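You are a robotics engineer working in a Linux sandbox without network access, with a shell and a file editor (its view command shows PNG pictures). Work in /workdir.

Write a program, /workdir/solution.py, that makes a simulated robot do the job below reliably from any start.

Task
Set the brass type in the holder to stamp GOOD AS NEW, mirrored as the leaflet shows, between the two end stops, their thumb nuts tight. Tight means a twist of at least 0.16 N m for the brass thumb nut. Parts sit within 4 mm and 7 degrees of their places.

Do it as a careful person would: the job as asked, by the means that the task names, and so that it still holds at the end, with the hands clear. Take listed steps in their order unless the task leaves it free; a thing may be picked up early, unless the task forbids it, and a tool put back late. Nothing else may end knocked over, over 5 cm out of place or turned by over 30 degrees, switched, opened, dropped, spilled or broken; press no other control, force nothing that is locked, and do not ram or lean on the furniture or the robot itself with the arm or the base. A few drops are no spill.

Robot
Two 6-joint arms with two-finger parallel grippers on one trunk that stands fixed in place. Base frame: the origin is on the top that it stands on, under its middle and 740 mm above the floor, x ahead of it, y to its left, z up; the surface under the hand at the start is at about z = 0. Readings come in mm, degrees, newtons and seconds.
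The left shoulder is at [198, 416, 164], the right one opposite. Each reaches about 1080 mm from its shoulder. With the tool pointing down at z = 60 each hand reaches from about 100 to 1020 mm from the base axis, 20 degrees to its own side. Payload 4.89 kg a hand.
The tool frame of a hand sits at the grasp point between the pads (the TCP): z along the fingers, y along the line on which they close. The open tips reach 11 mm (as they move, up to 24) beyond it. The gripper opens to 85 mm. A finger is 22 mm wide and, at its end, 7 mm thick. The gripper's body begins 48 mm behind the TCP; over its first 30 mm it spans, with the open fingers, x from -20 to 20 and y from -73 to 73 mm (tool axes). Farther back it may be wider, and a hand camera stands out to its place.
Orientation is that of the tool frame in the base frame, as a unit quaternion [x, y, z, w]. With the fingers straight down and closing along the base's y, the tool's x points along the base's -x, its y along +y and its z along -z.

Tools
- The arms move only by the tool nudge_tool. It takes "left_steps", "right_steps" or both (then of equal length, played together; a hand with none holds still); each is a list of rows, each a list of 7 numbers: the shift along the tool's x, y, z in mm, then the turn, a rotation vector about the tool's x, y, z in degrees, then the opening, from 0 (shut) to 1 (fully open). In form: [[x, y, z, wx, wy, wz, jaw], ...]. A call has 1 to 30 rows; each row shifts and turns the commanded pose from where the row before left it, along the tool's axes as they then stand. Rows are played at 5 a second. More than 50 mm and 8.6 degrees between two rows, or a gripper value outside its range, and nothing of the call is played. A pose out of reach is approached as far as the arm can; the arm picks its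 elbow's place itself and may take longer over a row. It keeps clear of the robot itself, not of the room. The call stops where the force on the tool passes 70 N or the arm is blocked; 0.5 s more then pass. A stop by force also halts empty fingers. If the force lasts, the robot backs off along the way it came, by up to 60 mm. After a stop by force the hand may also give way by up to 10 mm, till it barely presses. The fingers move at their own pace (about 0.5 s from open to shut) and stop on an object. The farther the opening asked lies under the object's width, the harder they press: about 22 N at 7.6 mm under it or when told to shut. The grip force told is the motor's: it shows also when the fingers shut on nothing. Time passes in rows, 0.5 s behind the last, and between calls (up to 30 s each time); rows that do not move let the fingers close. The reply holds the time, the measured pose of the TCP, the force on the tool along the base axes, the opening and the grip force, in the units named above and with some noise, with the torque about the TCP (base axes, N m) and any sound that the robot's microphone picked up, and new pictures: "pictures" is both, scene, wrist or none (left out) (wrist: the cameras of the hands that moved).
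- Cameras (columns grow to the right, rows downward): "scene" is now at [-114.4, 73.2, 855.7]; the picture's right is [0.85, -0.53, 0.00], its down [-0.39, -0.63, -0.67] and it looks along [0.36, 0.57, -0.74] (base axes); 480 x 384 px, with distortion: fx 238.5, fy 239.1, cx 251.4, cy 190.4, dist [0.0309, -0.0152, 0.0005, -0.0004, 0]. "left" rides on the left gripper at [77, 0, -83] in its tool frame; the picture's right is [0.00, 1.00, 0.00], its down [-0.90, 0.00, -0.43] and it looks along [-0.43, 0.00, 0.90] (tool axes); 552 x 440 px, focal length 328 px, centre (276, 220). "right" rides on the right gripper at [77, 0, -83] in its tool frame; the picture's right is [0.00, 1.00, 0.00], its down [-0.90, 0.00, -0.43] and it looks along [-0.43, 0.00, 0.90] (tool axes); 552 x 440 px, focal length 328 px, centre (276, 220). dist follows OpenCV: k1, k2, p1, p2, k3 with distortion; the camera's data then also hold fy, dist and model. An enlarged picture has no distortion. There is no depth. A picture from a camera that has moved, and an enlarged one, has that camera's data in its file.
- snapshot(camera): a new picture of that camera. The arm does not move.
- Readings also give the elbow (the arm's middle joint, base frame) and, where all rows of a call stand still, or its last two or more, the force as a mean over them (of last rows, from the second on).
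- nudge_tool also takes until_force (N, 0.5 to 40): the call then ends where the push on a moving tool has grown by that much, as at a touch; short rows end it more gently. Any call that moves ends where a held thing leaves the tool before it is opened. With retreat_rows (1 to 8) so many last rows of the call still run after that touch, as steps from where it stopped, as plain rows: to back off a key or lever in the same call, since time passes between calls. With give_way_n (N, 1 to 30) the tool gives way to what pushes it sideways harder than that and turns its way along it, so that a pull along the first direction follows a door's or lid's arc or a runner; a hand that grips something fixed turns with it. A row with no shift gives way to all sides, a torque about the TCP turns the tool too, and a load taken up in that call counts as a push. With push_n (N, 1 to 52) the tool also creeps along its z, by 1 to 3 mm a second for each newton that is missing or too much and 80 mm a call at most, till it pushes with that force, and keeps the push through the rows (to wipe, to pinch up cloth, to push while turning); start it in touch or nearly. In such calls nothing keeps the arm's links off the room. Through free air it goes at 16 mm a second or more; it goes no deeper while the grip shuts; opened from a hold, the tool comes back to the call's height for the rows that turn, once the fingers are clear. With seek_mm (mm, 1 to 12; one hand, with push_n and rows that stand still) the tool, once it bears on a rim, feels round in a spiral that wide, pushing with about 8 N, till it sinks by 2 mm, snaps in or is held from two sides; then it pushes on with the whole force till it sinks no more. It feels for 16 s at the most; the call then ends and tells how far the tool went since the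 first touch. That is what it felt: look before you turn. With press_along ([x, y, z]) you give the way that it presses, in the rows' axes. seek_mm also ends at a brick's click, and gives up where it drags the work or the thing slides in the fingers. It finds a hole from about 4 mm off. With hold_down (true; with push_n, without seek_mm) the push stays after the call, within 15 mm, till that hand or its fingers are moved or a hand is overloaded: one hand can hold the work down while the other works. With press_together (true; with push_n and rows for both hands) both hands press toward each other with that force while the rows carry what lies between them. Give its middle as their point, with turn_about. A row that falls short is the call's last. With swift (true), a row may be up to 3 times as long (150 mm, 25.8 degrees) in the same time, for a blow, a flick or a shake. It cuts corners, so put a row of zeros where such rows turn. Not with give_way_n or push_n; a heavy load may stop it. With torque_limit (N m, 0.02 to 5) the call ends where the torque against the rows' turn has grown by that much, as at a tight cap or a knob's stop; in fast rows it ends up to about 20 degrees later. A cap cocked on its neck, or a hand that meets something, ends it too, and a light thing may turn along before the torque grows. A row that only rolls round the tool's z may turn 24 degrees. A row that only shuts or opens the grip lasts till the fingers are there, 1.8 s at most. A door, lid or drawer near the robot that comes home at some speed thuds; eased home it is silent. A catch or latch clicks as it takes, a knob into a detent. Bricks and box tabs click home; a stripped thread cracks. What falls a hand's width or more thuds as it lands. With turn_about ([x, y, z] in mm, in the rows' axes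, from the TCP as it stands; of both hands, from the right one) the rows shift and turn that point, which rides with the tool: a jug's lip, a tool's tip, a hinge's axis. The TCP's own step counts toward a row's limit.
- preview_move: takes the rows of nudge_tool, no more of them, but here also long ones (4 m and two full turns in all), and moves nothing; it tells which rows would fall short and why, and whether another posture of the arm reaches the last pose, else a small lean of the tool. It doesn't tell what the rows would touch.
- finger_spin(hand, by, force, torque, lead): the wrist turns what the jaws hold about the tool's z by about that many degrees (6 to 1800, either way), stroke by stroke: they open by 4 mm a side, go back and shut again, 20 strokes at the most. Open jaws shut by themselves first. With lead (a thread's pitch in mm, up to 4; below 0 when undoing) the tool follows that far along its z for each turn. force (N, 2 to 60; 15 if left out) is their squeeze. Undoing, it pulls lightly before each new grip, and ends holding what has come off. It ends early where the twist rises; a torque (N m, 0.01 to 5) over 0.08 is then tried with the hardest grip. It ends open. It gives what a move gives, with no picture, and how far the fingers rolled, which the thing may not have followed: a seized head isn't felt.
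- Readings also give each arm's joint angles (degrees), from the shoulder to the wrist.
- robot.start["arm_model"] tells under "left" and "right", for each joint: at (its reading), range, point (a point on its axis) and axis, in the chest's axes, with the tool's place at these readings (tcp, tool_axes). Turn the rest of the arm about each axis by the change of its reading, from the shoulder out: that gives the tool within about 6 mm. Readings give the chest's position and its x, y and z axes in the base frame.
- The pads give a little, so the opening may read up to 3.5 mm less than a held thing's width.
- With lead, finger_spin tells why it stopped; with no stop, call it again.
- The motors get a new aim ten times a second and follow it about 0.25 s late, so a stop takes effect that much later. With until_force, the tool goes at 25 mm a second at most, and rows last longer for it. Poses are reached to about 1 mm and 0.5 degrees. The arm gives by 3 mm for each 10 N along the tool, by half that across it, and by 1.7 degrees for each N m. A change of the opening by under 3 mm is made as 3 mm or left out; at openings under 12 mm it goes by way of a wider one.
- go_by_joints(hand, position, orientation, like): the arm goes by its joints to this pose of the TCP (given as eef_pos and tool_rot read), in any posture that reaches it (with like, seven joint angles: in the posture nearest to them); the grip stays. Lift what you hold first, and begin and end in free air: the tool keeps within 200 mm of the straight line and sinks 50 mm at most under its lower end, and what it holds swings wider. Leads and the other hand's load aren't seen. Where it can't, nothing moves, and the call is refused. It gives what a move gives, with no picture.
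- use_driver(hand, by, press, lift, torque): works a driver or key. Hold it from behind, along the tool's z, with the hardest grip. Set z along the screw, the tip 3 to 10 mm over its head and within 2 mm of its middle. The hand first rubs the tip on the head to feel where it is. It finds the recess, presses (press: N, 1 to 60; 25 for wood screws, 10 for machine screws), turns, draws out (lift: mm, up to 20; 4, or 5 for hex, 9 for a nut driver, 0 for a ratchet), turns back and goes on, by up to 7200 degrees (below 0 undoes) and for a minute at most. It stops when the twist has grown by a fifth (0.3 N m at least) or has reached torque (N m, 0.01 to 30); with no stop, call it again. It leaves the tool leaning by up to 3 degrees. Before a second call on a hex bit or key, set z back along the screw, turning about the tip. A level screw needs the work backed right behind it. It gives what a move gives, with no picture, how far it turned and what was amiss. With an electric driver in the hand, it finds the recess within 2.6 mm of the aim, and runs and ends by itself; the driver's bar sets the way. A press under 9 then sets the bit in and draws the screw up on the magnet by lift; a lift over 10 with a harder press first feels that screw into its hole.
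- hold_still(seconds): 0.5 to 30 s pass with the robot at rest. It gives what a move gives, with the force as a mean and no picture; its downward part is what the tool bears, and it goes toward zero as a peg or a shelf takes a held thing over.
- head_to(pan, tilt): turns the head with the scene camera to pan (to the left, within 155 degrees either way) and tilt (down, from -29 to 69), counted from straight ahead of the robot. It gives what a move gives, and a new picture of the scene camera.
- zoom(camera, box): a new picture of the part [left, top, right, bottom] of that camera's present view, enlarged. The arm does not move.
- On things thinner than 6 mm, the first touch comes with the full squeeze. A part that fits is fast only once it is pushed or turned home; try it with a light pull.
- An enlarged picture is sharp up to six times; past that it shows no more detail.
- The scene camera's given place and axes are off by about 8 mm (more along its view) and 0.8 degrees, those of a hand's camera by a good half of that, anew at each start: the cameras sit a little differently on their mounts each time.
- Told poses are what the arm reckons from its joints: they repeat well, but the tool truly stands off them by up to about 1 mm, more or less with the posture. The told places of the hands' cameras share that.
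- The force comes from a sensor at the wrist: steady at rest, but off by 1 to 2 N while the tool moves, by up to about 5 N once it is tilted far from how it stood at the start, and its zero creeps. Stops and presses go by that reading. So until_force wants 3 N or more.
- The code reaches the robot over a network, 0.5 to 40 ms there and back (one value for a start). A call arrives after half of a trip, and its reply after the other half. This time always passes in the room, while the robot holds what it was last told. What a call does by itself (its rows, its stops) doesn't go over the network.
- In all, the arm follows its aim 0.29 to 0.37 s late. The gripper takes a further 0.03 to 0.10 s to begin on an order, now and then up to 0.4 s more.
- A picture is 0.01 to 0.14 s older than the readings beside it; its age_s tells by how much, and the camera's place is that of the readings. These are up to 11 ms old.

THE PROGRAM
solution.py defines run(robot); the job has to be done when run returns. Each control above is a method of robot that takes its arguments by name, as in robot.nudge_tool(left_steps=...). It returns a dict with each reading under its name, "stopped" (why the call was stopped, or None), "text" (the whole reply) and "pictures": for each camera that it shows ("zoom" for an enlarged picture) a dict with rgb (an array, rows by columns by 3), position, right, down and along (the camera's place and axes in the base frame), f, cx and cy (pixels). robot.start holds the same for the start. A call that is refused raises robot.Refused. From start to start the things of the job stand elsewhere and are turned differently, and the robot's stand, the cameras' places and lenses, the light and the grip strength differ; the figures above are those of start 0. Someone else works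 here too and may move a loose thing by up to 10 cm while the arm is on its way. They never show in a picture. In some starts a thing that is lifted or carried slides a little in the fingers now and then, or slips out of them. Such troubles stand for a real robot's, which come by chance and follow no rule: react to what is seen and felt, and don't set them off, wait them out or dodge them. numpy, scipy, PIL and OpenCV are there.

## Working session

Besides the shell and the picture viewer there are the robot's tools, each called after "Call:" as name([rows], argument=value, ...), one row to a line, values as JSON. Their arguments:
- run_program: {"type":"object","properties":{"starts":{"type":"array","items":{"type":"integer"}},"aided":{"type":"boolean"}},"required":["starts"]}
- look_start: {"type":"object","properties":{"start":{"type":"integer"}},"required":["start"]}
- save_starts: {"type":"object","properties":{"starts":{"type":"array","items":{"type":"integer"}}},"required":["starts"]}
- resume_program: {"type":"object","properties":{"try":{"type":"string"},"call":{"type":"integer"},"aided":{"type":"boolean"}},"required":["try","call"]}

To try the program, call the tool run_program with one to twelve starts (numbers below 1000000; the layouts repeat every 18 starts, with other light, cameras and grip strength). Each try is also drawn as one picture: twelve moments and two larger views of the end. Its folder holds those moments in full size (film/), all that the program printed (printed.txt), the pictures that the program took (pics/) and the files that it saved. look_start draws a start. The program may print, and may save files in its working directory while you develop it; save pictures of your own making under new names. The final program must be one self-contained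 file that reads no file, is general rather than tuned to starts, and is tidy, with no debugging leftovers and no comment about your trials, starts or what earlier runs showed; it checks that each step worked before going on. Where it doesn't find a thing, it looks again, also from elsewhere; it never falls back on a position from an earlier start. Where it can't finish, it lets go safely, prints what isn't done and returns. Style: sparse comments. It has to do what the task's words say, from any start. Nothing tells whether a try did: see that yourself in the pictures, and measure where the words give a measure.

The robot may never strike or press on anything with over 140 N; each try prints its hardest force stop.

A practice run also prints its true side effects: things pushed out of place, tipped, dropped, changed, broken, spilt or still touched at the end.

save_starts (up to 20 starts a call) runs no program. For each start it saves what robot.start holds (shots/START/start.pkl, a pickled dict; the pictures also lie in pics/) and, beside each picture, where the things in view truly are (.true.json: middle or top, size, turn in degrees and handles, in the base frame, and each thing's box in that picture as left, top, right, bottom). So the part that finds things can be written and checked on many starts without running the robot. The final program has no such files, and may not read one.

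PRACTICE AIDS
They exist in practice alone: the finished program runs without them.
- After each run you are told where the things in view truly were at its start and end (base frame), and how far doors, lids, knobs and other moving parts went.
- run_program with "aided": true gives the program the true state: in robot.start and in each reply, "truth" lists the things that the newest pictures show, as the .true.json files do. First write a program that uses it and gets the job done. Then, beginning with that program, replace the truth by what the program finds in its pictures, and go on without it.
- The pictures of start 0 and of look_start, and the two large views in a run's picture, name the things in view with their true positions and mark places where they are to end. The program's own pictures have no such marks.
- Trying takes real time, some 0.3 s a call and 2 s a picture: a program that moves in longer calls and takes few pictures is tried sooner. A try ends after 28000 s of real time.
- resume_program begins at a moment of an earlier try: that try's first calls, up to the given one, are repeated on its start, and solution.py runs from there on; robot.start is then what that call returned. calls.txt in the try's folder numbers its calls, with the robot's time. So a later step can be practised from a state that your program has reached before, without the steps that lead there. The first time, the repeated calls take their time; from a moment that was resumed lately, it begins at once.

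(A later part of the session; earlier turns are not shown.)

```bash
cd /workdir/dev; cat src/f_search.py src/g_plan.py src/h_bench.py
```

```text
# ---------------------------------------------------------------- parts that have fallen

CUBE_TURNS = Rotation.create_group("O").as_matrix()


def covered(view, hulls):
    mask = np.zeros((HEIGHT, WIDTH), np.uint8)
    for corners in hulls:
        if (view.camera().inv()(corners)[:, 2] > 10).all():
            cv2.fillConvexPoly(mask, outline(view.project(corners)), 1)
    return mask > 0


def evidence(view, kind, holder, others):
    """For each pixel from -1 to 1: whether it has the colour of such a part."""
    if kind == "stop":
        value = np.where(view.yellow < 0.3, np.clip((4.3 - view.light) / 0.3, -1, 1), -1)
    else:
        wood = view.yellow[(view.yellow > 0.3) & (view.yellow < 0.56) & (view.light > 4.3)]
        level = np.median(wood) + 0.08 if len(wood) > 0.12 * WIDTH * HEIGHT else 0.36
        value = np.clip((view.yellow - level) / 0.07, -1, 1)
        if kind in LETTERS:
            plate = covered(view, [Box(holder * Pose([0, y, 4]), [76, 52, 8]).corners() for y in range(-127, 130, 51)])
            value = np.where(view.light < 3.8, np.maximum(value, np.where(plate, 0.1, 0.7)), value)
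    known = covered(view, [part.pose(part.hull()) for part in others]) | (view.gripper > 0)
    value = np.where(known, 0, value).astype(np.float32)
    value[[0, -1]] = value[:, [0, -1]] = -0.3
    return cv2.GaussianBlur(value, (0, 0), 3)


def rough_poses(views, kind, point, holder, others):
    """Poses near the point in which the part best covers the pixels of its colour in all the views."""
    rng = np.random.default_rng(0)
    points, normals = facets(kind)
    images = [evidence(view, kind, holder, others) for view in views]
    p, R = point + rng.normal(0, 12, (3000, 3)), Rotation.random(3000, rng).as_matrix()
    for spread in (6, 5, 4, 3, 2.5, 2, 1.5, 1.2, 1, 0.7, 0.5):
        there, outward = p[:, None] + points @ R.transpose(0, 2, 1), normals @ R.transpose(0, 2, 1)
        score = -30 * np.maximum(-there[..., 2].min(1), 0) - 10 * np.maximum(np.linalg.norm(p - point, axis=1) - 20, 0)
        for view, image in zip(views, images):
            way = view.camera().p - p
            area = np.maximum(np.einsum("nkj,nj->nk", outward, way / np.linalg.norm(way, axis=1, keepdims=True)), 0)
            u, v = np.moveaxis(np.clip(view.project(there).round(), 0, [WIDTH - 1, HEIGHT - 1]).astype(int), -1, 0)
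            score += (area * image[v, u]).sum(1)
        best = np.argsort(-score)[:200]
        kept = p[best], R[best]
        p = np.vstack([kept[0], np.repeat(kept[0], 6, 0) + rng.normal(0, spread, (1200, 3))])
        R = np.vstack([kept[1], Rotation.from_rotvec(rng.normal(0, spread / 14, (1200, 3))).as_matrix() @ np.repeat(kept[1], 6, 0)])
    poses = []
    for pose in map(Pose, *kept):
        if len(poses) < 3 and all(abs(q.R.T @ pose.R).max(0).min() < 0.96 for q in poses):
            poses.append(pose)
    return poses


def fitted_freely(part, views, boxes):
    about = Pose(part.pose.p)
    local = about.inv() * part.pose
    sights = [(view, part.edges(view, boxes), lambda x: (about * small_move(x) * local, None)) for view in views]
    x, _ = fit_edges(sights, np.zeros(6), [3, 3, 3, 12, 12, 12], (3, 2, 1.5, 1))
    part = part.moved(about * small_move(x) * local)
    scores = [part.fitted(view, (1, 1, 0.5, 0, 0, 0), (1, 0.7), boxes=boxes).score for view in views]
    part.score = 0.7 * np.mean(scores) + 0.3 * min(scores)
    return part


def locate(views, kind, point, holder, others):
    """The part of that kind near the point, in any attitude, from views round it."""
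    boxes = holder_boxes(holder) + [part.box for part in others]
    body = Pose(-UP * RELIEF / 2 * (kind in LETTERS))
    size = SIZES[kind] - UP * RELIEF * (kind in LETTERS)
    turns = [R for R in CUBE_TURNS if abs(abs(R) @ size - size).max() < 4.1][:1 if kind == "nut" else None]
    poses = [pose * body * Pose(R=R) * body.inv() for pose in rough_poses(views, kind, point, holder, others) for R in turns]
    poses += [p.pose for view in views[:2] for p in find_parts(view, holder) if p.kind == kind and norm(p.pose.p - point) < 35]
    part = max((fitted_freely(Part(kind, pose), views, boxes) for pose in poses), key=lambda part: part.score)
    return part.reversed() if kind == "nut" and part.pose.R[2, 2] < 0 else part


# ---------------------------------------------------------------- planning

LINE = ["G", "O", "O", "D", "space", "A", "S", "space", "N", "E", "W"]
TIP_HEIGHTS = {"stop": 5.8, "nut": 2.6}
RIM_Z = 12.0


def leaflet_steps():
    """Each part with its place in the holder, in the leaflet's order."""
    def end(s):
        return [Part("stop", Pose([0, s * (STUD_Y + HOLE_Y), FLOOR_Z + 5.5], rz(90 + 90 * s))),
                Part("nut", Pose([0, s * STUD_Y, FLOOR_Z + 16.5]))]

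    line, y = [], 0.4 - LINE_END
    for kind in LINE:
        _, width, height = SIZES[kind]
        line.append(Part(kind, Pose([0, y + width / 2, FLOOR_Z + height / 2])))
        y += width + 0.15
    return end(-1) + line + end(1)


def tool_at(tips, R, width):
    return Pose(tips - R[:, 2] * tip_reach(width), R)


def room(tool, opening, points):
    """The least distance between the gripper and the points."""
    points = tool.inv()(points)
    points = points[np.linalg.norm(points + [0, 0, 80], axis=1) < 150]
    return min(float(box.distance(points).min(initial=50)) for box in gripper_boxes(opening))


def lowest(tool, opening):
    return min(tool(box.corners())[:, 2].min() for box in finger_boxes(opening))


def clears_leaflet(holder, tool, width):
    """The leaflet leans back from a line behind the holder."""
    inverse = holder.inv()
    corners = inverse(tool(np.vstack([box.corners() for box in gripper_boxes(width + 10)])))
    return (corners[:, 0] - 0.7 * corners[:, 2]).max() < max(165, inverse(tool([0, 0, 24]))[0] + 24)


def above(pose):
    return pose.at_height(max(pose.p[2] + 20, CARRY_Z))


class Grip:
    """One way to take a part: the tool's pose, the part's width between the pads, and the opening to come with."""

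    def __init__(self, part, pick, width, opening):
        self.part, self.pick, self.width, self.opening = part, pick, width, opening

    @property
    def held(self):
        return self.part.moved(self.pick.inv() * self.part.pose)


class Plan:
    """A grip, the hand for it, and where it puts the part: in its place (final) or on the bench."""

    def __init__(self, hand, grip, drop, final):
        (self.arm, self.flipped), self.grip, self.drop, self.final = hand, grip, drop, final


def standing_tilt(held):
    """The tool's tilt that stands the held part on a face, and how many quarter turns it then still lacks."""
    options = []
    for up in np.vstack([held.pose.R.T, -held.pose.R.T]):
        tilt = float(np.degrees(np.arctan2(up[0], -up[2])))
        if abs(up[1]) < 0.5 and -32 < tilt < 67:
            options.append((held.moved(Pose(R=tool_axes(0, tilt) @ held.pose.R)).turns_to_go, abs(tilt), tilt))
    turns, _, tilt = min(options, default=(3, 0, 0.0))
    return tilt, turns


class Planner:
    def __init__(self, bench):
        self.bench = bench
        self.barred = []

    def hands(self):
        """The arms and postures, the present one first."""
        right, left = self.bench.arms
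        hands = [(right, False), (left, False), (left, True)]
        return sorted(hands, key=lambda hand: hand != (self.bench.arm, self.bench.arm.flipped))

    def bar(self, arm, pose):
        self.barred.append(((arm, arm.flipped), pose))

    def reaches(self, hand, pose):
        if any(h == hand and norm(p.p - pose.p) < 12 and np.trace(p.R.T @ pose.R) > 2.95 for h, p in self.barred):
            return False
        arm, flipped = hand
        nearest = 190 if flipped else np.interp(pose.p[2], [25, 50, 100], [245, 221, 190])
        if not nearest < norm(pose([0, 0, -60])[:2] - arm.base) < 980:
            return False
        return all(arm.joints(p, flipped) is not None for p in (pose, above(pose)))

    def grip(self, part, pick, width, points):
        """The grip, if the fingers get round the part."""
        if clears_leaflet(self.bench.holder, pick, width) and room(pick, width, points) > 0.5:
            for side in (6, 4.5, 3):
                if all(room(pick.shifted(UP * z), width + 2 * side, points) > side / 2 for z in (0, 10)):
                    return Grip(part, pick, width, width + 2 * side)
        return None

    def cost(self, plan):
        pick, now = plan.grip.pick, plan.arm.pose
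        yaw = yaw_tilt(pick.R)[0]
        there = norm(now.p[:2] - pick.p[:2]) < 25 and abs(wrap(yaw_tilt(now.R)[0] - yaw)) < 16
        wrist = max(abs(plan.arm.joints(p, plan.flipped)[5]) for p in (pick, plan.drop))
        return -200 * there - 15 * (plan.grip.opening - plan.grip.width) + wrist / 2 + abs(wrap(yaw - 180)) / 3

    def direct(self, part, place, hand):
        """Plans that take the part straight to its place."""
        width, points = part.size[0], self.bench.obstacles(part)
        tips = vec(0, 0, TIP_HEIGHTS.get(part.kind, RIM_Z) - part.size[2] / 2)
        if part.kind in LINE:
            tips[1] = 12.5 - part.size[1] / 2
        plans = []
        for pose, yaw in itertools.product(part.twins(), (270,) if part.kind == "nut" else (270, 90)):
            if pose.R[2, 2] < LEVEL:
                continue
            pose = Pose([*pose.p[:2], part.ground + part.size[2] / 2], rz(pose.yaw))
            tool = tool_at(tips, tool_axes(yaw), width)
            grip = self.reaches(hand, pose * tool) and self.grip(part.moved(pose), pose * tool, width, points)
            goals = [self.bench.holder * place.pose * Pose(R=rz(a)) * tool
                     for a in ((0, 180, -90, 90) if part.kind == "nut" else (0,))]
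            drop = grip and next((goal for goal in goals if self.reaches(hand, goal)), None)
            if drop:
                plans.append(Plan(hand, grip, drop, True))
        return sorted(plans, key=self.cost)

    def ways_to_grip(self, part):
        """Tool axes and widths for any attitude of the part, those that bring it nearest to upright first."""
        ways = []
        for pose in part.twins()[:6] if part.kind == "nut" else [part.pose]:
            for across, s, tilt in itertools.product(range(3), (1, -1), (0, -25, 20)):
                closing = s * pose.R[:, across]
                if abs(closing[2]) < 0.62:
                    R = tool_axes(heading(closing) + 90) @ turn([-np.degrees(np.arcsin(closing[2])), 0, 0]) @ turn([0, tilt, 0])
                    end_tilt, turns = standing_tilt(part.moved(Pose(R=R.T @ pose.R)))
                    rank = 100 * turns + abs(tilt) + 60 * abs(closing[2]) + 30 * (part.size[across] > 30)
                    ways.append((rank, part.moved(pose), R, part.size[across], end_tilt, turns))
        return sorted(ways, key=lambda way: way[0])

    def grip_with(self, part, R, width, end_tilt, points, areas):
        """The fullest grip with these tool axes that keeps the fingers off the ground, here and where it is put down."""
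        skin = part.box.skin(2)
        if part.kind == "nut":
            skin = skin[np.linalg.norm(part.pose.inv()(skin)[:, :2], axis=1) < part.size[0] / 2 + 0.4]
        face = (skin - part.pose.p) @ R
        face = face[face[:, 1] > width / 2 - 0.6]
        cell = 250 / len(face) if part.kind == "nut" else 4
        centred = tool_at(part.pose.p, R, width)
        end = Pose(R=tool_axes(0, end_tilt) @ R.T) * Pose(-part.pose.p)
        low = lowest(centred, width + 12)
        spare = lowest(end * centred, width) - end(part.box.corners())[:, 2].min()
        options = []
        for x, z in grid(np.arange(-12, 12.1), np.arange(-6, 9.1)):
            shift = R @ [x, 0, z]
            area = cell * ((abs(face[:, 0] - x) < 11) & (face[:, 2] < z)).sum()
            clear = low + shift[2] > part.ground + (5 if part.ground == BOARD_Z else 1.5) and spare + end.R[2] @ shift > 1.5
            if clear and areas[0] < area <= areas[1]:
                options.append((min(area, 200) + 60 * (low + shift[2] > RIM_Z + 0.5) - abs(x), centred.shifted(shift)))
        near = points[part.box.distance(points) < 25]
        picks = (pick for _, pick in sorted(options, key=lambda option: -option[0]) if room(pick, width + 6, near) > 1.5)
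        return next(filter(None, (self.grip(part, pick, width, points) for pick in itertools.islice(picks, 12))), None)

    def grips(self, part, hand, most_turns):
        """Grips with much of the pads on the part come first."""
        points, ways = self.bench.obstacles(part), self.ways_to_grip(part)
        for turns, areas in itertools.product(range(most_turns + 1), ((90, np.inf), (55, 90))):
            for _, twin, R, width, end_tilt, _ in (way for way in ways if way[-1] == turns):
                if self.reaches(hand, tool_at(part.pose.p, R, width)):
                    grip = self.grip_with(twin, R, width, end_tilt, points, areas)
                    if grip and self.reaches(hand, grip.pick):
                        yield grip

    def detours(self, part, place, hand):
        """Plans that stand the part on a free spot of the bench, turned over if it needs that."""
        for grip in itertools.islice(self.grips(part, hand, max(part.turns_to_go - 1, 0) + part.fallen), 5):
            drop = self.free_drop(hand, grip.held, place)
            if drop:
                yield Plan(hand, grip, drop, False)

    def drops(self, hand, held):
        """Poses of the tool that stand the held part on a free spot, each with the part as it then stands."""
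        tilt, _ = standing_tilt(held)
        for spot in self.bench.free_spots():
            points = self.bench.obstacles(held.moved(Pose(spot)))
            for yaw in (270, 90, 180, 225, 135, 315, 45, 0):
                tool = Pose(R=tool_axes(yaw, tilt))
                part = held.moved(tool * held.pose)
                shift = spot + UP * part.height / 2 - part.pose.p
                tool = tool.shifted(shift)
                if self.reaches(hand, tool) and clears_leaflet(self.bench.holder, tool, 25) and room(tool, 40, points) > 8:
                    yield tool, part.moved(part.pose.shifted(shift)).settled()

    def free_drop(self, hand, held, place=None):
        """The first of the drops from which the part can go on towards its place, or None."""
        for tool, part in itertools.islice(self.drops(hand, held), 48):
            if place is None or any(self.direct(part, place, h) if part.upright
                                    else next(self.grips(part, h, part.turns_to_go - 1), None) for h in self.hands()):
                return tool
        return None

    def plan(self, parts, place):
        """The best plan for one of the parts, and that part."""
        for way, hand, part in itertools.product((self.direct, self.detours), self.hands(), parts):
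            for plan in way(part, place, hand):
                return plan, part
        raise Failed(f"no hand gets at the {place.kind} at {parts[0].pose.p.round()}")


# ---------------------------------------------------------------- what is known of the bench


STATIONS = [(-30, 0), (-30, -250), (110, -250), (110, 0), (110, 250), (-30, 250)]
FAR_STATIONS = [(40, 420), (40, 125), (40, -125), (40, -420), (-130, -150), (-130, 150)]


def overhead(x, y, z=400):
    return looking_at(vec(x, y, 0), 180, z, tilt=20, slant=20)


class Bench:
    def __init__(self, robot):
        self.arms = [Arm(robot, side) for side in ("right", "left")]
        self.holder = None
        self.parts, self.placed, self.views, self.rejected = [], [], [], []

    def use(self, arm, flipped=False):
        """Puts the other arm out of the way and makes this one ready."""
        for other in self.arms:
            if other is not arm and not other.parked:
                other.park()
        self.arm = arm
        fresh = arm.parked
        arm.unpark()
        if fresh and self.holder:
            x, y, _ = self.holder.p
            arm.travel(overhead(max(x, 320), min(y, 250) if arm.side == "right" else max(y, 200)), HIGH_Z)
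            if not arm.calibrated:
                calibrate(arm)
        arm.set_wrist(flipped)

    def look_from(self, pose):
        """Takes whichever arm can reach the pose there. Says whether one could."""
        for arm in sorted(self.arms, key=lambda a: a is not self.arm):
            if arm.joints(pose) is not None:
                self.use(arm)
                path = arm.find_path(pose, level=pose.p[2])
                if path:
                    arm.jaw = 1.0
                    arm.follow(path)
                    return True
        return False

    def find_holder(self):
        for x, y in itertools.product((290, 380), (150, 550, 350, -150, 800)):
            if self.look_from(overhead(x, y, 450)):
                if not self.arm.calibrated:
                    calibrate(self.arm)
                    self.look_from(overhead(x, y, 450))
                self.holder = spot_holder(self.arm.snap())
                if self.holder and self.measure_holder():
                    return
        raise Failed("the holder was not found")

    def measure_holder(self):
        self.holder = self.holder.at_height(0)
        if not self.look_from(overhead(*self.holder([30, 0, 0])[:2], 330)):
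            return False
        self.holder = spot_holder(self.arm.snap()) or self.holder
        sights = []
        for s in (-1, 1):
            view = self.arm.zoom_on(self.holder([0, s * 100, 20]), 130)
            edges = in_sight(view, holder_edges(), self.holder, holder_boxes(self.holder))
            sights.append((view, edges, lambda x: (adjusted(self.holder, x), None)))
        x, share = fit_edges(sights, np.zeros(4), [4, 4, 3, 1], (2, 1.5, 1, 0.7))
        self.holder = adjusted(self.holder, x).at_height(0)
        return share > 0.45

    def set_parts(self):
        return [place.moved(self.holder * place.pose) for place in self.placed]

    def on_holder(self, point, margin=0):
        x, y, _ = self.holder.inv()(point)
        return bool(abs(x) < 36 + margin and abs(y) < HOLDER_END + margin)

    def notice(self, view, expected=()):
        """Takes the loose parts in the picture into the list, and strikes those that have gone."""
        self.views = self.views[-60:] + [view]
        settled = self.set_parts() + [p for p in self.parts if p.fallen]
        expected = [*expected, *(p for p in self.parts if not p.fallen and p.clear)]
        found = [p for p in find_parts(view, self.holder, expected) if abs(self.holder.inv()(p.pose.p)[0]) < 320
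                 and view.inside(p.pose.p, margin=12) and all(apart(p, q) > 11 for q in settled)]
        eye = view.camera().p
        for old in [p for p in self.parts if not p.fallen]:
            new = min(found, key=lambda p: apart(p, old), default=None)
            if new and apart(new, old) < 12:
                same = new.kind == old.kind and apart(new, old) < 5
                if same:
                    new.eyes = old.eyes
                if new.score < old.score - 0.15:
                    found.remove(new)
                    if same:
                        old.seen_from(eye)
                else:
                    self.parts.remove(old)
            elif view.shows(old.box.corners(6)).all():
                old.score -= 0.35
                if old.score < 0.3:
                    self.parts.remove(old)
        for new in found:
            new.seen_from(eye)
        self.parts += found
        return found

    def add(self, part):
        """Takes in a part of which there is no doubt."""
        part.eyes, part.score = [UP, -UP], 1.0
        part.fallen = not part.upright or self.on_holder(part.pose.p)
        self.parts = [p for p in self.parts if apart(p, part) > 12] + [part]
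        return part

    def candidates(self, kind):
        """The parts of that kind, the likeliest first."""
        sure = [p for p in self.parts if p.kind == kind and (p.fallen or self.plausible(p))]
        return sorted(sure, key=lambda p: -min(p.score, 0.75) - 0.3 * min(len(p.eyes), 2) - p.fallen)

    def plausible(self, part):
        """The leaflet, the holder and other work on the bench have shapes that can pass for parts in one view."""
        x, y, z = self.holder.inv()(part.pose.p)
        if part.score < 0.7 and any(p.kind == part.kind and apart(p, part) < 15 for p in self.rejected):
            return False
        if self.on_holder(part.pose.p):
            return part.sure and part.kind != "stop" and abs(x) > 22 and z < FLOOR_Z
        return part.sure or (x < 150 and abs(y) < 400)

    def look_over(self, station):
        views = []
        if self.look_from(overhead(*self.holder([*station, 0])[:2])):
            views = [self.arm.zoom(uv, 1.75) for uv in itertools.product((158, 394), (126, 270))]
        for view in views:
            self.notice(view)
        return views

    def survey(self, wanted, stations):
        for station in stations:
            if all(sum(p.sure for p in self.candidates(kind)) >= wanted.count(kind) for kind in wanted):
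                return
            self.look_over(station)

    def look_round(self, kind, point):
        """The part of that kind near the point, seen from all sides, or None."""
        views = []
        for yaw in (270, 180, 90, 0, 225, 135):
            pose = Pose(point * [1, 1, 0] + rz(yaw) @ [40, 0, max(point[2], 25) + 85], tool_axes(yaw))
            if len(views) < 4 and clears_leaflet(self.holder, pose, 75) and self.look_from(pose):
                views.append(self.arm.zoom_on(point, 110))
        if len(views) < 2:
            return None
        others = [p for p in self.parts if 18 < norm(p.pose.p - point) < 90 and len(p.eyes) > 1] + self.set_parts()
        part = locate(views, kind, point, self.holder, others)
        if part.score < dict(space=0.55, nut=0.55, stop=0.3).get(kind, 0.38):
            return None
        rivals = (locate(views, other, point, self.holder, others) for other in {"space", "nut"} - {kind} if kind != "stop")
        return None if any(rival.score > max(0.6, part.score) for rival in rivals) else part

    def search(self, kind, near):
        """Finds a part that has fallen or gone missing, first round the place where it last was."""
        known, tried = [p for p in self.parts if len(p.eyes) > 1] + self.set_parts(), []
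        x, y, _ = self.holder.inv()(near)
        for stations in ([(np.clip(x, -80, 110), y + side) for side in (-50, 50)], STATIONS, FAR_STATIONS):
            spots = [view.on_plane(uv.mean(0), 35 if self.on_holder(view.on_plane(uv.mean(0), 35)) else 14)
                     for station in stations for view in self.look_over(station)
                     for uv, kinds in patches(view) if (kind == "stop") == ("stop" in kinds)]
            new = [p for p in self.parts if p.kind == kind and p.score > 0.55 and all(apart(p, q) > 10 for q in known)]
            plain = [p for p in new if p.upright and p.sure and not self.on_holder(p.pose.p, 12)]
            if plain:
                return self.add(max(plain, key=lambda p: p.score))
            spots = [s for s in spots if sum(norm(s - t) < 12 for t in spots) > 1 and self.holder.inv()(s)[0] < 220]
            spots.sort(key=lambda s: norm(s - near) + 250 * any(p.box.distance(s) < 7 for p in known))
            guess = [vec(*near[:2], 35)] * self.on_holder(near, 20)
            spots = [p.pose.p for p in new] + spots[:1] + guess + spots[1:]
            for _ in range(4):
                spot = next((s for s in spots if all(norm(s - t) > 22 for t in tried)), None)
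                if spot is not None:
                    tried.append(spot)
                    part = self.look_round(kind, spot)
                    if part and all(norm(part.pose.p - p.pose.p) > 8 for p in self.set_parts()):
                        return self.add(part)
        return None

    def obstacles(self, part):
        """Points on everything round that part which the gripper has to keep off."""
        others = [p for p in self.parts if p is not part and 11 < apart(p, part) < 280] + self.set_parts()
        points = [p.box.skin(3) for p in others] + [self.holder(holder_skin())]
        for base in [arm.base for arm in self.arms] + [vec(0, 0)]:
            points += [Edges().circle([*base, z], 84, 40).points for z in range(0, 241, 15)]
        return np.vstack(points)

    def lane(self, start, goal):
        """Points that lead beside the holder, so that nothing is carried along above it."""
        a, b = self.holder.inv()([start, goal])
        x = 62 * np.sign(b[0] if abs(b[0]) > 40 else a[0] + 0.01)
        via = [[x, np.clip(a[1], -175, 175), 0]] * bool(abs(a[1]) > 160 and a[0] / x < 1) + [[x, b[1], 0]] * bool(abs(b[0]) <= 40)
        return self.holder(via) if via else ()

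    def bare(self, spot):
        """Whether the latest picture of the spot shows nothing but the bench."""
        disc = spot + np.vstack([Edges().circle([0, 0, 0], r, r).points for r in (6, 12, 18, 24, 30)])
        for view in self.views[::-1]:
            if view.shows(disc).all():
                light, yellow = (sample(view.blurred(c, 2), view.project(disc)) for c in ("light", "yellow"))
                return light.min() > 4.45 and abs(yellow).max() < 0.17
        return False

    def free_spots(self):
        spots = sorted(grid(np.r_[-130:-79:25, -60:61:30, 80:156:25], np.r_[-400:401:25], [0]), key=lambda s: norm(s - [40, 0, 0]))
        for spot in self.holder(spots):
            if not self.on_holder(spot, 42) and all(norm(p.pose.p[:2] - spot[:2]) > 38 + p.size.max() / 2 for p in self.parts) and self.bare(spot):
                yield spot
```

```bash
cd /workdir/dev; cat src/i_job.py; cat dbg.py
```

```text
# ---------------------------------------------------------------- the job

NUT_PITCH, NUT_TORQUE = 1.0, 0.25


class Job:
    def __init__(self, robot):
        self.robot = robot
        self.bench = Bench(robot)
        self.planner = Planner(self.bench)
        self.steps = leaflet_steps()
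        self.holders = {}
        self.held, self.grip_width = None, 0.0
        self.lost_at = None

    @property
    def arm(self):
        return self.bench.arm

    @property
    def holder(self):
        """The holder as the present arm and posture last saw it."""
        return self.holders.get((self.arm.side, self.arm.flipped), self.bench.holder)

    def choose(self, kind):
        """The parts of that kind that are surest."""
        bench = self.bench
        if self.lost_at is not None:
            near, self.lost_at = self.lost_at, None
            bench.search(kind, near)
        if not bench.candidates(kind):
            bench.survey([kind], STATIONS + FAR_STATIONS)
        if not bench.candidates(kind) and not bench.search(kind, bench.holder.p):
            raise Failed(f"no {kind} was found")
        first, *rest = bench.candidates(kind)
        return [first] + [p for p in rest[:1] if p.sure and not first.fallen]

    def hiding(self, part):
        near = [p for p in self.bench.set_parts() if apart(p, part) < 80]
        return holder_boxes(self.holder) + [Box(p.pose, p.size - 0.5) for p in near]

    def look_at(self, part):
        """The part as it is seen now from above it, or None."""
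        bench = self.bench
        bench.parts.remove(part)
        if part.fallen:
            seen = part.fitted(self.arm.zoom_on(part.pose.p, 80), (3, 3, 0.5, 0, 0, 5), boxes=self.hiding(part))
            if seen.score > 0.3:
                return bench.add(seen)
        for span in () if part.fallen else (105, 330):
            found = bench.notice(self.arm.zoom_on(part.pose.p, span), [part])
            found = [p for p in found if p.kind == part.kind and p.clear]
            if found:
                seen = min(found, key=lambda p: apart(p, part))
                seen.eyes = seen.eyes + part.eyes
                return seen
        if part.sure:
            self.lost_at = part.pose.p
        bench.rejected.append(part)
        return None

    def plan(self, parts, place):
        try:
            return self.planner.plan(parts, place)
        except Failed:
            for station in STATIONS:
                self.bench.look_over(station)
            raise

    def way_to(self, plan):
        """The path to above the part, if the robot allows the whole plan."""
        arm, pick = self.arm, plan.grip.pick
        if abs(arm.width - plan.grip.opening) > 4:
            arm.set_opening(plan.grip.opening)
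        path = arm.find_path(above(pick), then=[pick])
        onward = path and arm.path(plan.drop, start=above(pick))
        if onward and arm.allows(path + onward):
            return path
        self.planner.bar(arm, plan.drop if path else pick)
        return None

    def approach(self, place):
        """Brings a hand above a part for the place. Returns the plan and the part, or None when it has to plan anew."""
        plan, part = self.plan(self.choose(place.kind), place)
        self.bench.use(plan.arm, plan.flipped)
        arm, path = self.arm, self.way_to(plan)
        if not path:
            return None
        arm.follow(path)
        part = self.look_at(part)
        if part is None:
            return None
        plan, part = self.plan([part], place)
        there = arm.pose.inv() * above(plan.grip.pick)
        if (plan.arm, plan.flipped) != (arm, arm.flipped) or norm(there.p) > 20 or np.trace(there.R) < 2.6:
            return None
        return (plan, part) if self.way_to(plan) else None

    def take(self, grip):
        arm, part, pick = self.arm, grip.part, grip.pick
        arm.jaw = grip.opening / 85
        arm.move(pick.shifted(UP * (part.height + 6)))
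        seen = part.fitted(arm.zoom_on(part.pose.p, 60), (2, 2, 0.6, 0, 0, 3), boxes=self.hiding(part))
        if seen.score < 0.25:
            raise Failed(f"the {part.kind} has been moved")
        shift = (seen.pose.p - part.pose.p) * [1, 1, 0]
        pick = pick.shifted(shift)
        if norm(shift) > 1:
            arm.move(pick.shifted(UP * (part.height + 3)), settle=1)
        touched = arm.move(pick, step=5, until_force=6)
        if not touched and norm(arm.pose.p - pick.p) > 1.3:
            touched = arm.move(pick, until_force=6)
        if touched or norm(arm.pose.p - pick.p) > 1.8:
            self.planner.bar(arm, pick)
            raise Failed(f"the fingers do not get round the {part.kind}")
        arm.set_opening(0)
        if not grip.width - 4 < arm.width < grip.width + 1.5:
            arm.set_opening(max(grip.opening, arm.width + 6))
            raise Failed(f"the grip on the {part.kind} is wrong")
        self.held = part.moved(Pose(arm.pose.inv()(part.pose.p + shift) * [1, 0, 1], grip.held.pose.R))
        self.grip_width = arm.width

    def carry(self, motion, *args, **options):
        """Makes a motion and checks that the part is still in the fingers."""
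        try:
            return motion(*args, **options)
        finally:
            if self.held and self.arm.width < self.grip_width - 3:
                kind, self.lost_at, self.held = self.held.kind, self.arm.pose(self.held.pose.p), None
                raise Failed(f"the {kind} slipped out of the fingers")

    def carry_to(self, goal):
        self.carry(self.arm.travel, goal, via=self.bench.lane(self.arm.pose.p, goal.p))

    def release(self):
        self.held = None
        self.arm.set_opening(self.grip_width + 9)

    def put_down(self, drop, place=None):
        """Stands the held part on the bench, once a new picture shows the spot free."""
        arm, held = self.arm, self.held
        for _ in range(6):
            if drop is None:
                break
            yaw, spot = yaw_tilt(drop.R)[0], drop(held.pose.p) * [1, 1, 0]
            lookout = Pose(spot + rz(yaw) @ [-30, 0, CARRY_Z + 5], tool_axes(yaw))
            if arm.find_path(lookout, then=[drop]):
                self.carry_to(lookout)
                view = arm.snap()
                view.held = [held.box]
                self.bench.notice(view)
                if self.bench.bare(spot):
                    self.carry(arm.travel, drop.shifted(UP * 12))
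                    self.carry(arm.move, drop.shifted(-UP * 5), step=1.2, until_force=4)
                    self.bench.add(held.moved(arm.pose * held.pose).settled())
                    self.release()
                    arm.move(above(arm.pose))
                    return
            self.planner.bar(arm, drop)
            drop = self.planner.free_drop((arm, arm.flipped), held, place)
        raise Failed(f"there is no free spot for the {held.kind}")

    def refit_holder(self, view, hiding):
        holder = self.holder
        boxes = holder_boxes(holder) + hiding + [Box(holder * p.pose, p.size) for p in self.bench.placed]
        edges = in_sight(view, holder_edges(), holder, boxes)
        off_stud = abs(edges.points[:, 0]) > 5
        end_in_sight = (off_stud & (abs(edges.tangents[:, 0]) > 0.7)).sum() >= 12
        edges = edges.where(off_stud | end_in_sight)
        span = np.arange(-5, 5.1, 0.5)
        shifts = grid(span, span if end_in_sight else [0], [0])
        score = edge_score(view, edges, holder, shifts @ holder.R.T, 0.5) - 0.003 * abs(shifts[:, 1])
        sight = (view, edges, lambda x: (adjusted(holder, x), None))
        x, share = fit_edges([sight], np.r_[shifts[score.argmax()], 0], [2, 1.5 if end_in_sight else 0.01, 0.7, 0.4],
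                             (1.5, 1.2, 0.8, 0.6))
        if share < 0.35:
            raise Failed("the holder is not clearly seen")
        self.holders[self.arm.side, self.arm.flipped] = adjusted(holder, x).at_height(0)

    def refit_held(self, view):
        """Allows for the part having slid in the fingers."""
        part = self.held.moved(view.tool * self.held.pose)
        seen = part.fitted(view, (2.5, 0.3, 1.5, 0.3, 5, 0.5), frame=view.tool.R)
        if seen.score < 0.45:
            starts = [part.moved(part.pose.shifted(view.tool.R @ s)) for s in grid([0, 3], [0], [-3, 0, 3, 6, 9])]
            fits = [p.fitted(view, (2.5, 0.3, 1.5, 0.3, 8, 0.5), frame=view.tool.R) for p in starts]
            seen = max(fits + [seen], key=lambda p: p.score - 0.06 * apart(p, part))
        if seen.score < 0.25:
            raise Failed(f"the {part.kind} is not clearly seen in the fingers")
        self.held = seen.moved(view.tool.inv() * seen.pose)
        if part.kind == "stop" and seen.reversed().fitted(view, frame=view.tool.R).score > seen.score + 0.1:
            self.held = self.held.reversed()
            raise Failed("the stop has its hole at the other end")
        return seen

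    def aim(self, place, drop):
        """Looks at the held part and the holder together. Returns the tool's pose that sets it, and where it looked."""
        arm = self.arm
        inward = drop.R[:, 0] @ (self.holder([0, np.sign(place.pose.p[1]) * STUD_Y, 0]) - drop.p)
        lookout = drop.shifted(UP * 34 - drop.R[:, 0] * (0 if place.kind in LINE else 28 - inward))
        if not arm.find_path(lookout):
            lookout = drop.shifted(UP * 34)
        if norm(arm.pose.p[:2] - lookout.p[:2]) > 50:
            self.carry_to(lookout)
        else:
            self.carry(arm.travel, lookout)
        view = arm.zoom_on(arm.pose([12, 0, 35]), 95)
        seen = self.refit_held(view)
        self.refit_holder(view, [seen.box])
        goal = self.holder * place.pose
        goal = goal * Pose(R=rz(90 * round(wrap(seen.pose.yaw - goal.yaw) / 90)))
        return goal * self.held.pose.inv(), lookout

    def lower(self, tool, rise):
        """Brings the part from that far above the pose down until it bears. Returns how much too high it stands."""
        arm, held = self.arm, self.held
        if room(tool, self.grip_width - 3, self.bench.obstacles(held.moved(tool * held.pose))) < -0.5:
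            raise Failed(f"the {held.kind} sits askew in the fingers")
        self.carry(arm.move, tool.shifted(UP * (rise + 8)), settle=1)
        self.carry(arm.move, tool.shifted(UP * (rise + 2)))
        if norm((arm.pose.p - tool.p)[:2]) > 2:
            self.planner.bar(arm, tool)
            raise Failed(f"the {arm.side} arm does not reach the place of the {held.kind}")
        if rise < 10 or not self.carry(arm.move, tool.shifted(UP * 2.5), step=2, settle=1, until_force=11):
            self.carry(arm.move, tool.shifted(-UP * 4), step=0.8, until_force=4)
        return arm.pose.p[2] - tool.p[2]

    def seek(self):
        self.carry(self.arm.play, [self.arm.pose], push_n=9, seek_mm=3)

    def set_block(self, place, drop):
        arm = self.arm
        for attempt in range(3):
            tool, lookout = self.aim(place, drop)
            along = self.holder.R[:, 1]
            gap = 2.5 + attempt if place.kind in LINE else 0.3 * np.sign(place.pose.p[1])
            if self.lower(tool.shifted(along * gap), 23) > 2.5 and place.kind == "stop":
                self.seek()
            if arm.pose.p[2] < tool.p[2] + 2.5:
                break
        else:
            raise Failed(f"the {place.kind} does not go down into its place")
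        if place.kind in LINE:
            home = tool.shifted(-along * (0.7 if place.kind == LINE[-1] else 0.0))
            self.carry(arm.move, home.at_height(arm.pose.p[2] + 0.5), step=1, until_force=4)
        self.release()
        arm.move(arm.pose.shifted(UP * 25), settle=0)
        self.check(place, lookout)

    def set_nut(self, place, drop):
        for _ in range(3):
            tool, lookout = self.aim(place, drop)
            on_thread = tool.shifted(UP * 6)
            if self.lower(on_thread, 6) > 3:
                self.seek()
            high = self.arm.pose.p[2] - on_thread.p[2]
            if high < -2.5:
                self.held = self.held.reversed()
                raise Failed("the nut does not take the thread this way up")
            if high < 3:
                return self.tighten(place, lookout)
        raise Failed("the nut does not go on its stud")

    def tighten(self, place, lookout):
        arm, tight = self.arm, False
        self.held = None
        for _ in range(5):
            stopped = arm.read(self.robot.finger_spin(hand=arm.side, by=1800, force=20, torque=NUT_TORQUE,
                                                      lead=NUT_PITCH))["stopped"]
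            if stopped:
                tight = "rose to the torque" in stopped
                break
        arm.set_opening(33)
        arm.move(arm.pose.shifted(UP * 25), settle=0)
        self.check(place, lookout)
        if not tight:
            nut = place.moved(self.holder * place.pose)
            self.bench.add(nut if stopped else nut.reversed())
            raise Failed("the nut does not get tight")

    def seated(self, place, view):
        part = place.moved(self.holder * place.pose)
        others = [Box(self.holder * p.pose, p.size - 0.5) for p in self.bench.placed if p is not place]
        seen = part.fitted(view, (1, 3, 1, 0, 0, 3), frame=self.holder.R, boxes=others + holder_boxes(self.holder))
        return seen.score > 0.35 and self.in_place(seen, place)

    def in_place(self, part, place):
        offs = [(self.holder * place.pose).inv() * pose for pose in part.twins()]
        most = 20 if place.kind == "nut" else 5
        return any(norm(off.p) < 3.0 and off.R[2, 2] > LEVEL and abs(off.yaw) < most for off in offs)

    def check(self, place, lookout):
        arm, point = self.arm, self.holder(place.pose.p)
        arm.jaw = 33 / 85
        arm.travel(lookout)
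        if not self.seated(place, arm.zoom_on(point, 80)):
            found = self.bench.look_round(place.kind, point)
            if found is None:
                self.lost_at = point
            elif not self.in_place(found, place):
                self.bench.add(found)
            else:
                return
            raise Failed(f"the {place.kind} is not in its place")

    def attempt(self, place):
        """One go at the step. Says whether the part is then in its place."""
        plan, part = self.approach(place) or (None, None)
        if plan is None:
            return False
        self.take(plan.grip)
        self.bench.parts.remove(part)
        if plan.final and place.kind == "nut" and norm((self.holder(place.pose.p) - part.pose.p)[:2]) < 7:
            self.tighten(place, above(self.arm.pose))
            return True
        self.carry(self.arm.move, above(self.arm.pose))
        if plan.final:
            (self.set_nut if place.kind == "nut" else self.set_block)(place, plan.drop)
        else:
            self.put_down(plan.drop, place)
        return plan.final

    def free_hand(self):
        """Lifts the hand clear, and stands what it holds on the bench."""
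        arm = self.arm
        self.carry(arm.rise, CARRY_Z)
        if self.held:
            self.put_down(self.planner.free_drop((arm, arm.flipped), self.held))

    def do_step(self, place):
        troubles = 0
        for _ in range(60):
            try:
                self.free_hand()
                if self.attempt(place):
                    return
            except (Failed, self.robot.Refused) as trouble:
                print(trouble)
                troubles += 1
                if troubles % 4 == 0:
                    self.planner.barred.clear()
                if troubles > 13:
                    break
        raise Failed(f"the {place.kind} could not be set")

    def inspect(self):
        """Looks along the finished line. Returns the places whose parts are not seen in them."""
        unseen = list(self.steps)
        for y, x in itertools.product((70, -70), (0, 30)):
            if any(p.pose.p[1] * y >= 0 for p in unseen) and self.bench.look_from(overhead(*self.holder([x, y, 0])[:2], 260)):
                for view in (self.arm.zoom_on(self.holder([0, y + s, 40]), 90) for s in (-40, 40)):
                    self.refit_holder(view, [])
                    unseen = [p for p in unseen if not self.seated(p, view)]
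        return unseen

    def work(self):
        bench = self.bench
        for arm in bench.arms:
            arm.rise(HIGH_Z)
        bench.find_holder()
        bench.survey([p.kind for p in self.steps], STATIONS)
        for place in self.steps:
            self.do_step(place)
            bench.placed.append(place)
            self.planner.barred.clear()
        for place in self.inspect():
            print(f"the last look does not show the {place.kind} in its place")

    def give_up(self, trouble):
        print(f"{trouble}; not set:", ", ".join(p.kind for p in self.steps if p not in self.bench.placed) or "nothing")
        for _ in range(3):
            try:
                self.free_hand()
                break
            except (Failed, self.robot.Refused) as more:
                print(more)
        if self.held:
            self.arm.move(self.arm.pose.at_height(15), step=3, until_force=5)
            self.release()
        self.arm.rise(CARRY_Z + 50)


def run(robot):
    job = Job(robot)
    try:
        job.work()
    except (Failed, robot.Refused) as trouble:
        job.give_up(trouble)


import pickle, time, traceback, sys
VIEWS=[]; LOG=open('log.txt','w'); NOW={'t':0,'step':''}
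def log(*a):
    print('%4.0f'%NOW['t'],*[np.round(x,1) if isinstance(x,(np.ndarray,float)) else x for x in a],file=LOG,flush=True)
def desc(p): return '%s(%.1f,%.1f,%.1f|%.0f h%.0f s%.2f)'%(p.kind,*p.pose.p,p.pose.yaw,p.height,p.score) if p else 'None'
def pdesc(p): return '(%.1f,%.1f,%.1f|%.0f,%.1f)'%(*p.p,*yaw_tilt(p.R))
_vi=View.__init__
def vi(self,picture,arm):
    _vi(self,picture,arm); f=sys._getframe(1); names=[]
    while f: names.append(f.f_code.co_name); f=f.f_back
    tag=next((n for n in names if n in('calibrate','measure_holder','find_holder','look_over','look_at','take','put_down','aim','check','look_round','inspect')),names[2])
    self.n=len(VIEWS)
    VIEWS.append(dict(jpg=cv2.imencode('.png',self.raw)[1],position=self.told.p,right=self.told.R[:,0],down=self.told.R[:,1],along=self.told.R[:,2],f=self.f,cx=self.centre[0]+.5,cy=self.centre[1]+.5,side=arm.side,w=self.opening,tag=tag,mount=arm.mount_error.copy(),white=arm.white.copy(),step=NOW['step'],t=NOW['t'],truth=NOW.get('truth')))
View.__init__=vi
_read=Arm.read
def read(self,reply):
    NOW['t']=reply['t']
    if reply.get('stopped') and 'as much as was asked' not in reply['stopped']: log('STOP',reply['stopped'][:200])
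    for k in reply:
        if 'sound' in k and reply[k]: log('SOUND',reply[k])
    return _read(self,reply)
Arm.read=read
def hook(owner,name,after):
    f=owner[name] if isinstance(owner,dict) else getattr(owner,name)
    def g(*a,**k):
        try: r=f(*a,**k)
        except Failed as e:
            if not getattr(e,'told',0): log('FAILED',name,e); e.told=1
            raise
        after(r,*a,**k); return r
    if isinstance(owner,dict): owner[name]=g
    else: setattr(owner,name,g)
def pd(p): return (p.kind,p.pose.p.copy(),p.pose.R.copy(),p.score)
def tagview(v,**k): VIEWS[v.n].update(k)
hook(globals(),'fit_mount',lambda r,v:log('mount',v[0].arm.side,np.round(r[0],2).tolist(),round(r[1],2)))
hook(globals(),'find_parts',lambda r,v,h,*a:tagview(v,found=[pd(p) for p in r],holder=(h.p,h.R),expected=[pd(p) for p in a[0]] if a else []))
hook(Bench,'measure_holder',lambda r,s:log('holder',r,s.holder.p,s.holder.yaw))
hook(Bench,'survey',lambda r,s,w,st: log('survey',*[desc(p)+'%d'%len(p.eyes) for p in s.parts]))
hook(Arm,'park',lambda r,s:log('parked',s.side))
hook(Planner,'bar',lambda r,s,a,p:log('bar',a.side,pdesc(p)))
hook(Planner,'plan',lambda r,s,*a:log('plan',r[0].arm.side,'F'*r[0].flipped,pdesc(r[0].grip.pick),r[0].grip.opening,'->',pdesc(r[0].drop),'' if r[0].final else 'DETOUR'))
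hook(Job,'look_at',lambda r,s,p:log('look v%d'%(len(VIEWS)-1),desc(p),'->',desc(r)))
hook(Job,'take',lambda r,s,p:(log('took v%d'%(len(VIEWS)-1),s.grip_width,s.held.pose.p,'s%.2f'%NOW['fit'].score,NOW['x'][:3]),VIEWS[-1].update(found=[pd(NOW['fit'])])))
hook(Job,'lower',lambda r,s,t,h:log('lower',r,s.arm.pose.p-t.p,s.arm.force))
hook(Job,'release',lambda r,s:log('released',pdesc(s.arm.pose)))
hook(Job,'refit_holder',lambda r,s,v,h:(log('holder v%d'%v.n,s.holder.p,round(s.holder.yaw,2),'share %.2f'%NOW['share'],NOW['x']),tagview(v,holder=(s.holder.p,s.holder.R))))
hook(Job,'refit_held',lambda r,s,v:(log('held',s.held.pose.p,'s%.2f'%r.score,NOW['x']),tagview(v,found=[pd(r)])))
hook(Job,'seated',lambda r,s,p,v:((r or VIEWS[v.n]['tag']=='check') and log('check v%d'%v.n,r,desc(NOW['fit']),NOW['x']),tagview(v,found=VIEWS[v.n].get('found',[])+[pd(NOW['fit'])],holder=(s.holder.p,s.holder.R))))
hook(globals(),'locate',lambda r,vs,k,p,h,o:(log('locate v%d-%d'%(vs[0].n,vs[-1].n),p,desc(r),'tilt %.0f'%np.degrees(np.arccos(np.clip(r.pose.R[2,2],-1,1)))),[tagview(v,found=VIEWS[v.n].get('found') or [pd(r)],holder=(h.p,h.R),p=p,others=[pd(q) for q in o]) for v in vs]))
hook(Bench,'search',lambda r,s,k,n:log('search',k,n,'->',desc(r)))
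hook(Job,'seek',lambda r,s:log('seek',s.arm.pose.p))
hook(globals(),'fit_edges',lambda r,*a:NOW.update(share=r[1],x=r[0]))
hook(Part,'fitted',lambda r,*a,**k:NOW.update(fit=r))
hook(Arm,'move',lambda r,s,g,*a,**k:(g.p[2]<85 and 'M' in FLAGS) and log('   move',np.round(s.pose.p-g.p,1).tolist(),round(g.p[2],1),bool(r),s.force))
FLAGS=''
SLIP=0.0
_rows=Arm.rows
RNG=np.random.default_rng(5)
def rows(self,poses):
    r=_rows(self,poses); job=NOW.get('job')
    if SLIP and job and job.held and sys._getframe(1).f_code.co_name=='play':
        for i,(row,p) in enumerate(zip(r,poses)):
            if p.p[2]>80 and RNG.random()<SLIP*(norm(row[:3])+3)/100:
                for q in r[i:i+2]: q[6]=0.5
                del r[i+2:]; r+=[[0,0,0,0,0,0,0]]*5; log('FORCED DROP',p.p); break
    return r
Arm.rows=rows
_do=Job.do_step
def do(self,place):
    NOW['job']=self; NOW['step']='%d%s'%(self.steps.index(place),place.kind); log('== step',NOW['step']); return _do(self,place)
Job.do_step=do
_print=print
def print(*a,**k):
    if 'file' in k: return _print(*a,**k)
    log('PRINT',*a)
_run=run
def run(robot):
    t=time.time()
    try: _run(robot)
    except BaseException: _print(traceback.format_exc()[-100:]); log(traceback.format_exc())
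    finally: pickle.dump(VIEWS,open('views.pkl','wb')); log('end real',time.time()-t,len(VIEWS))
```

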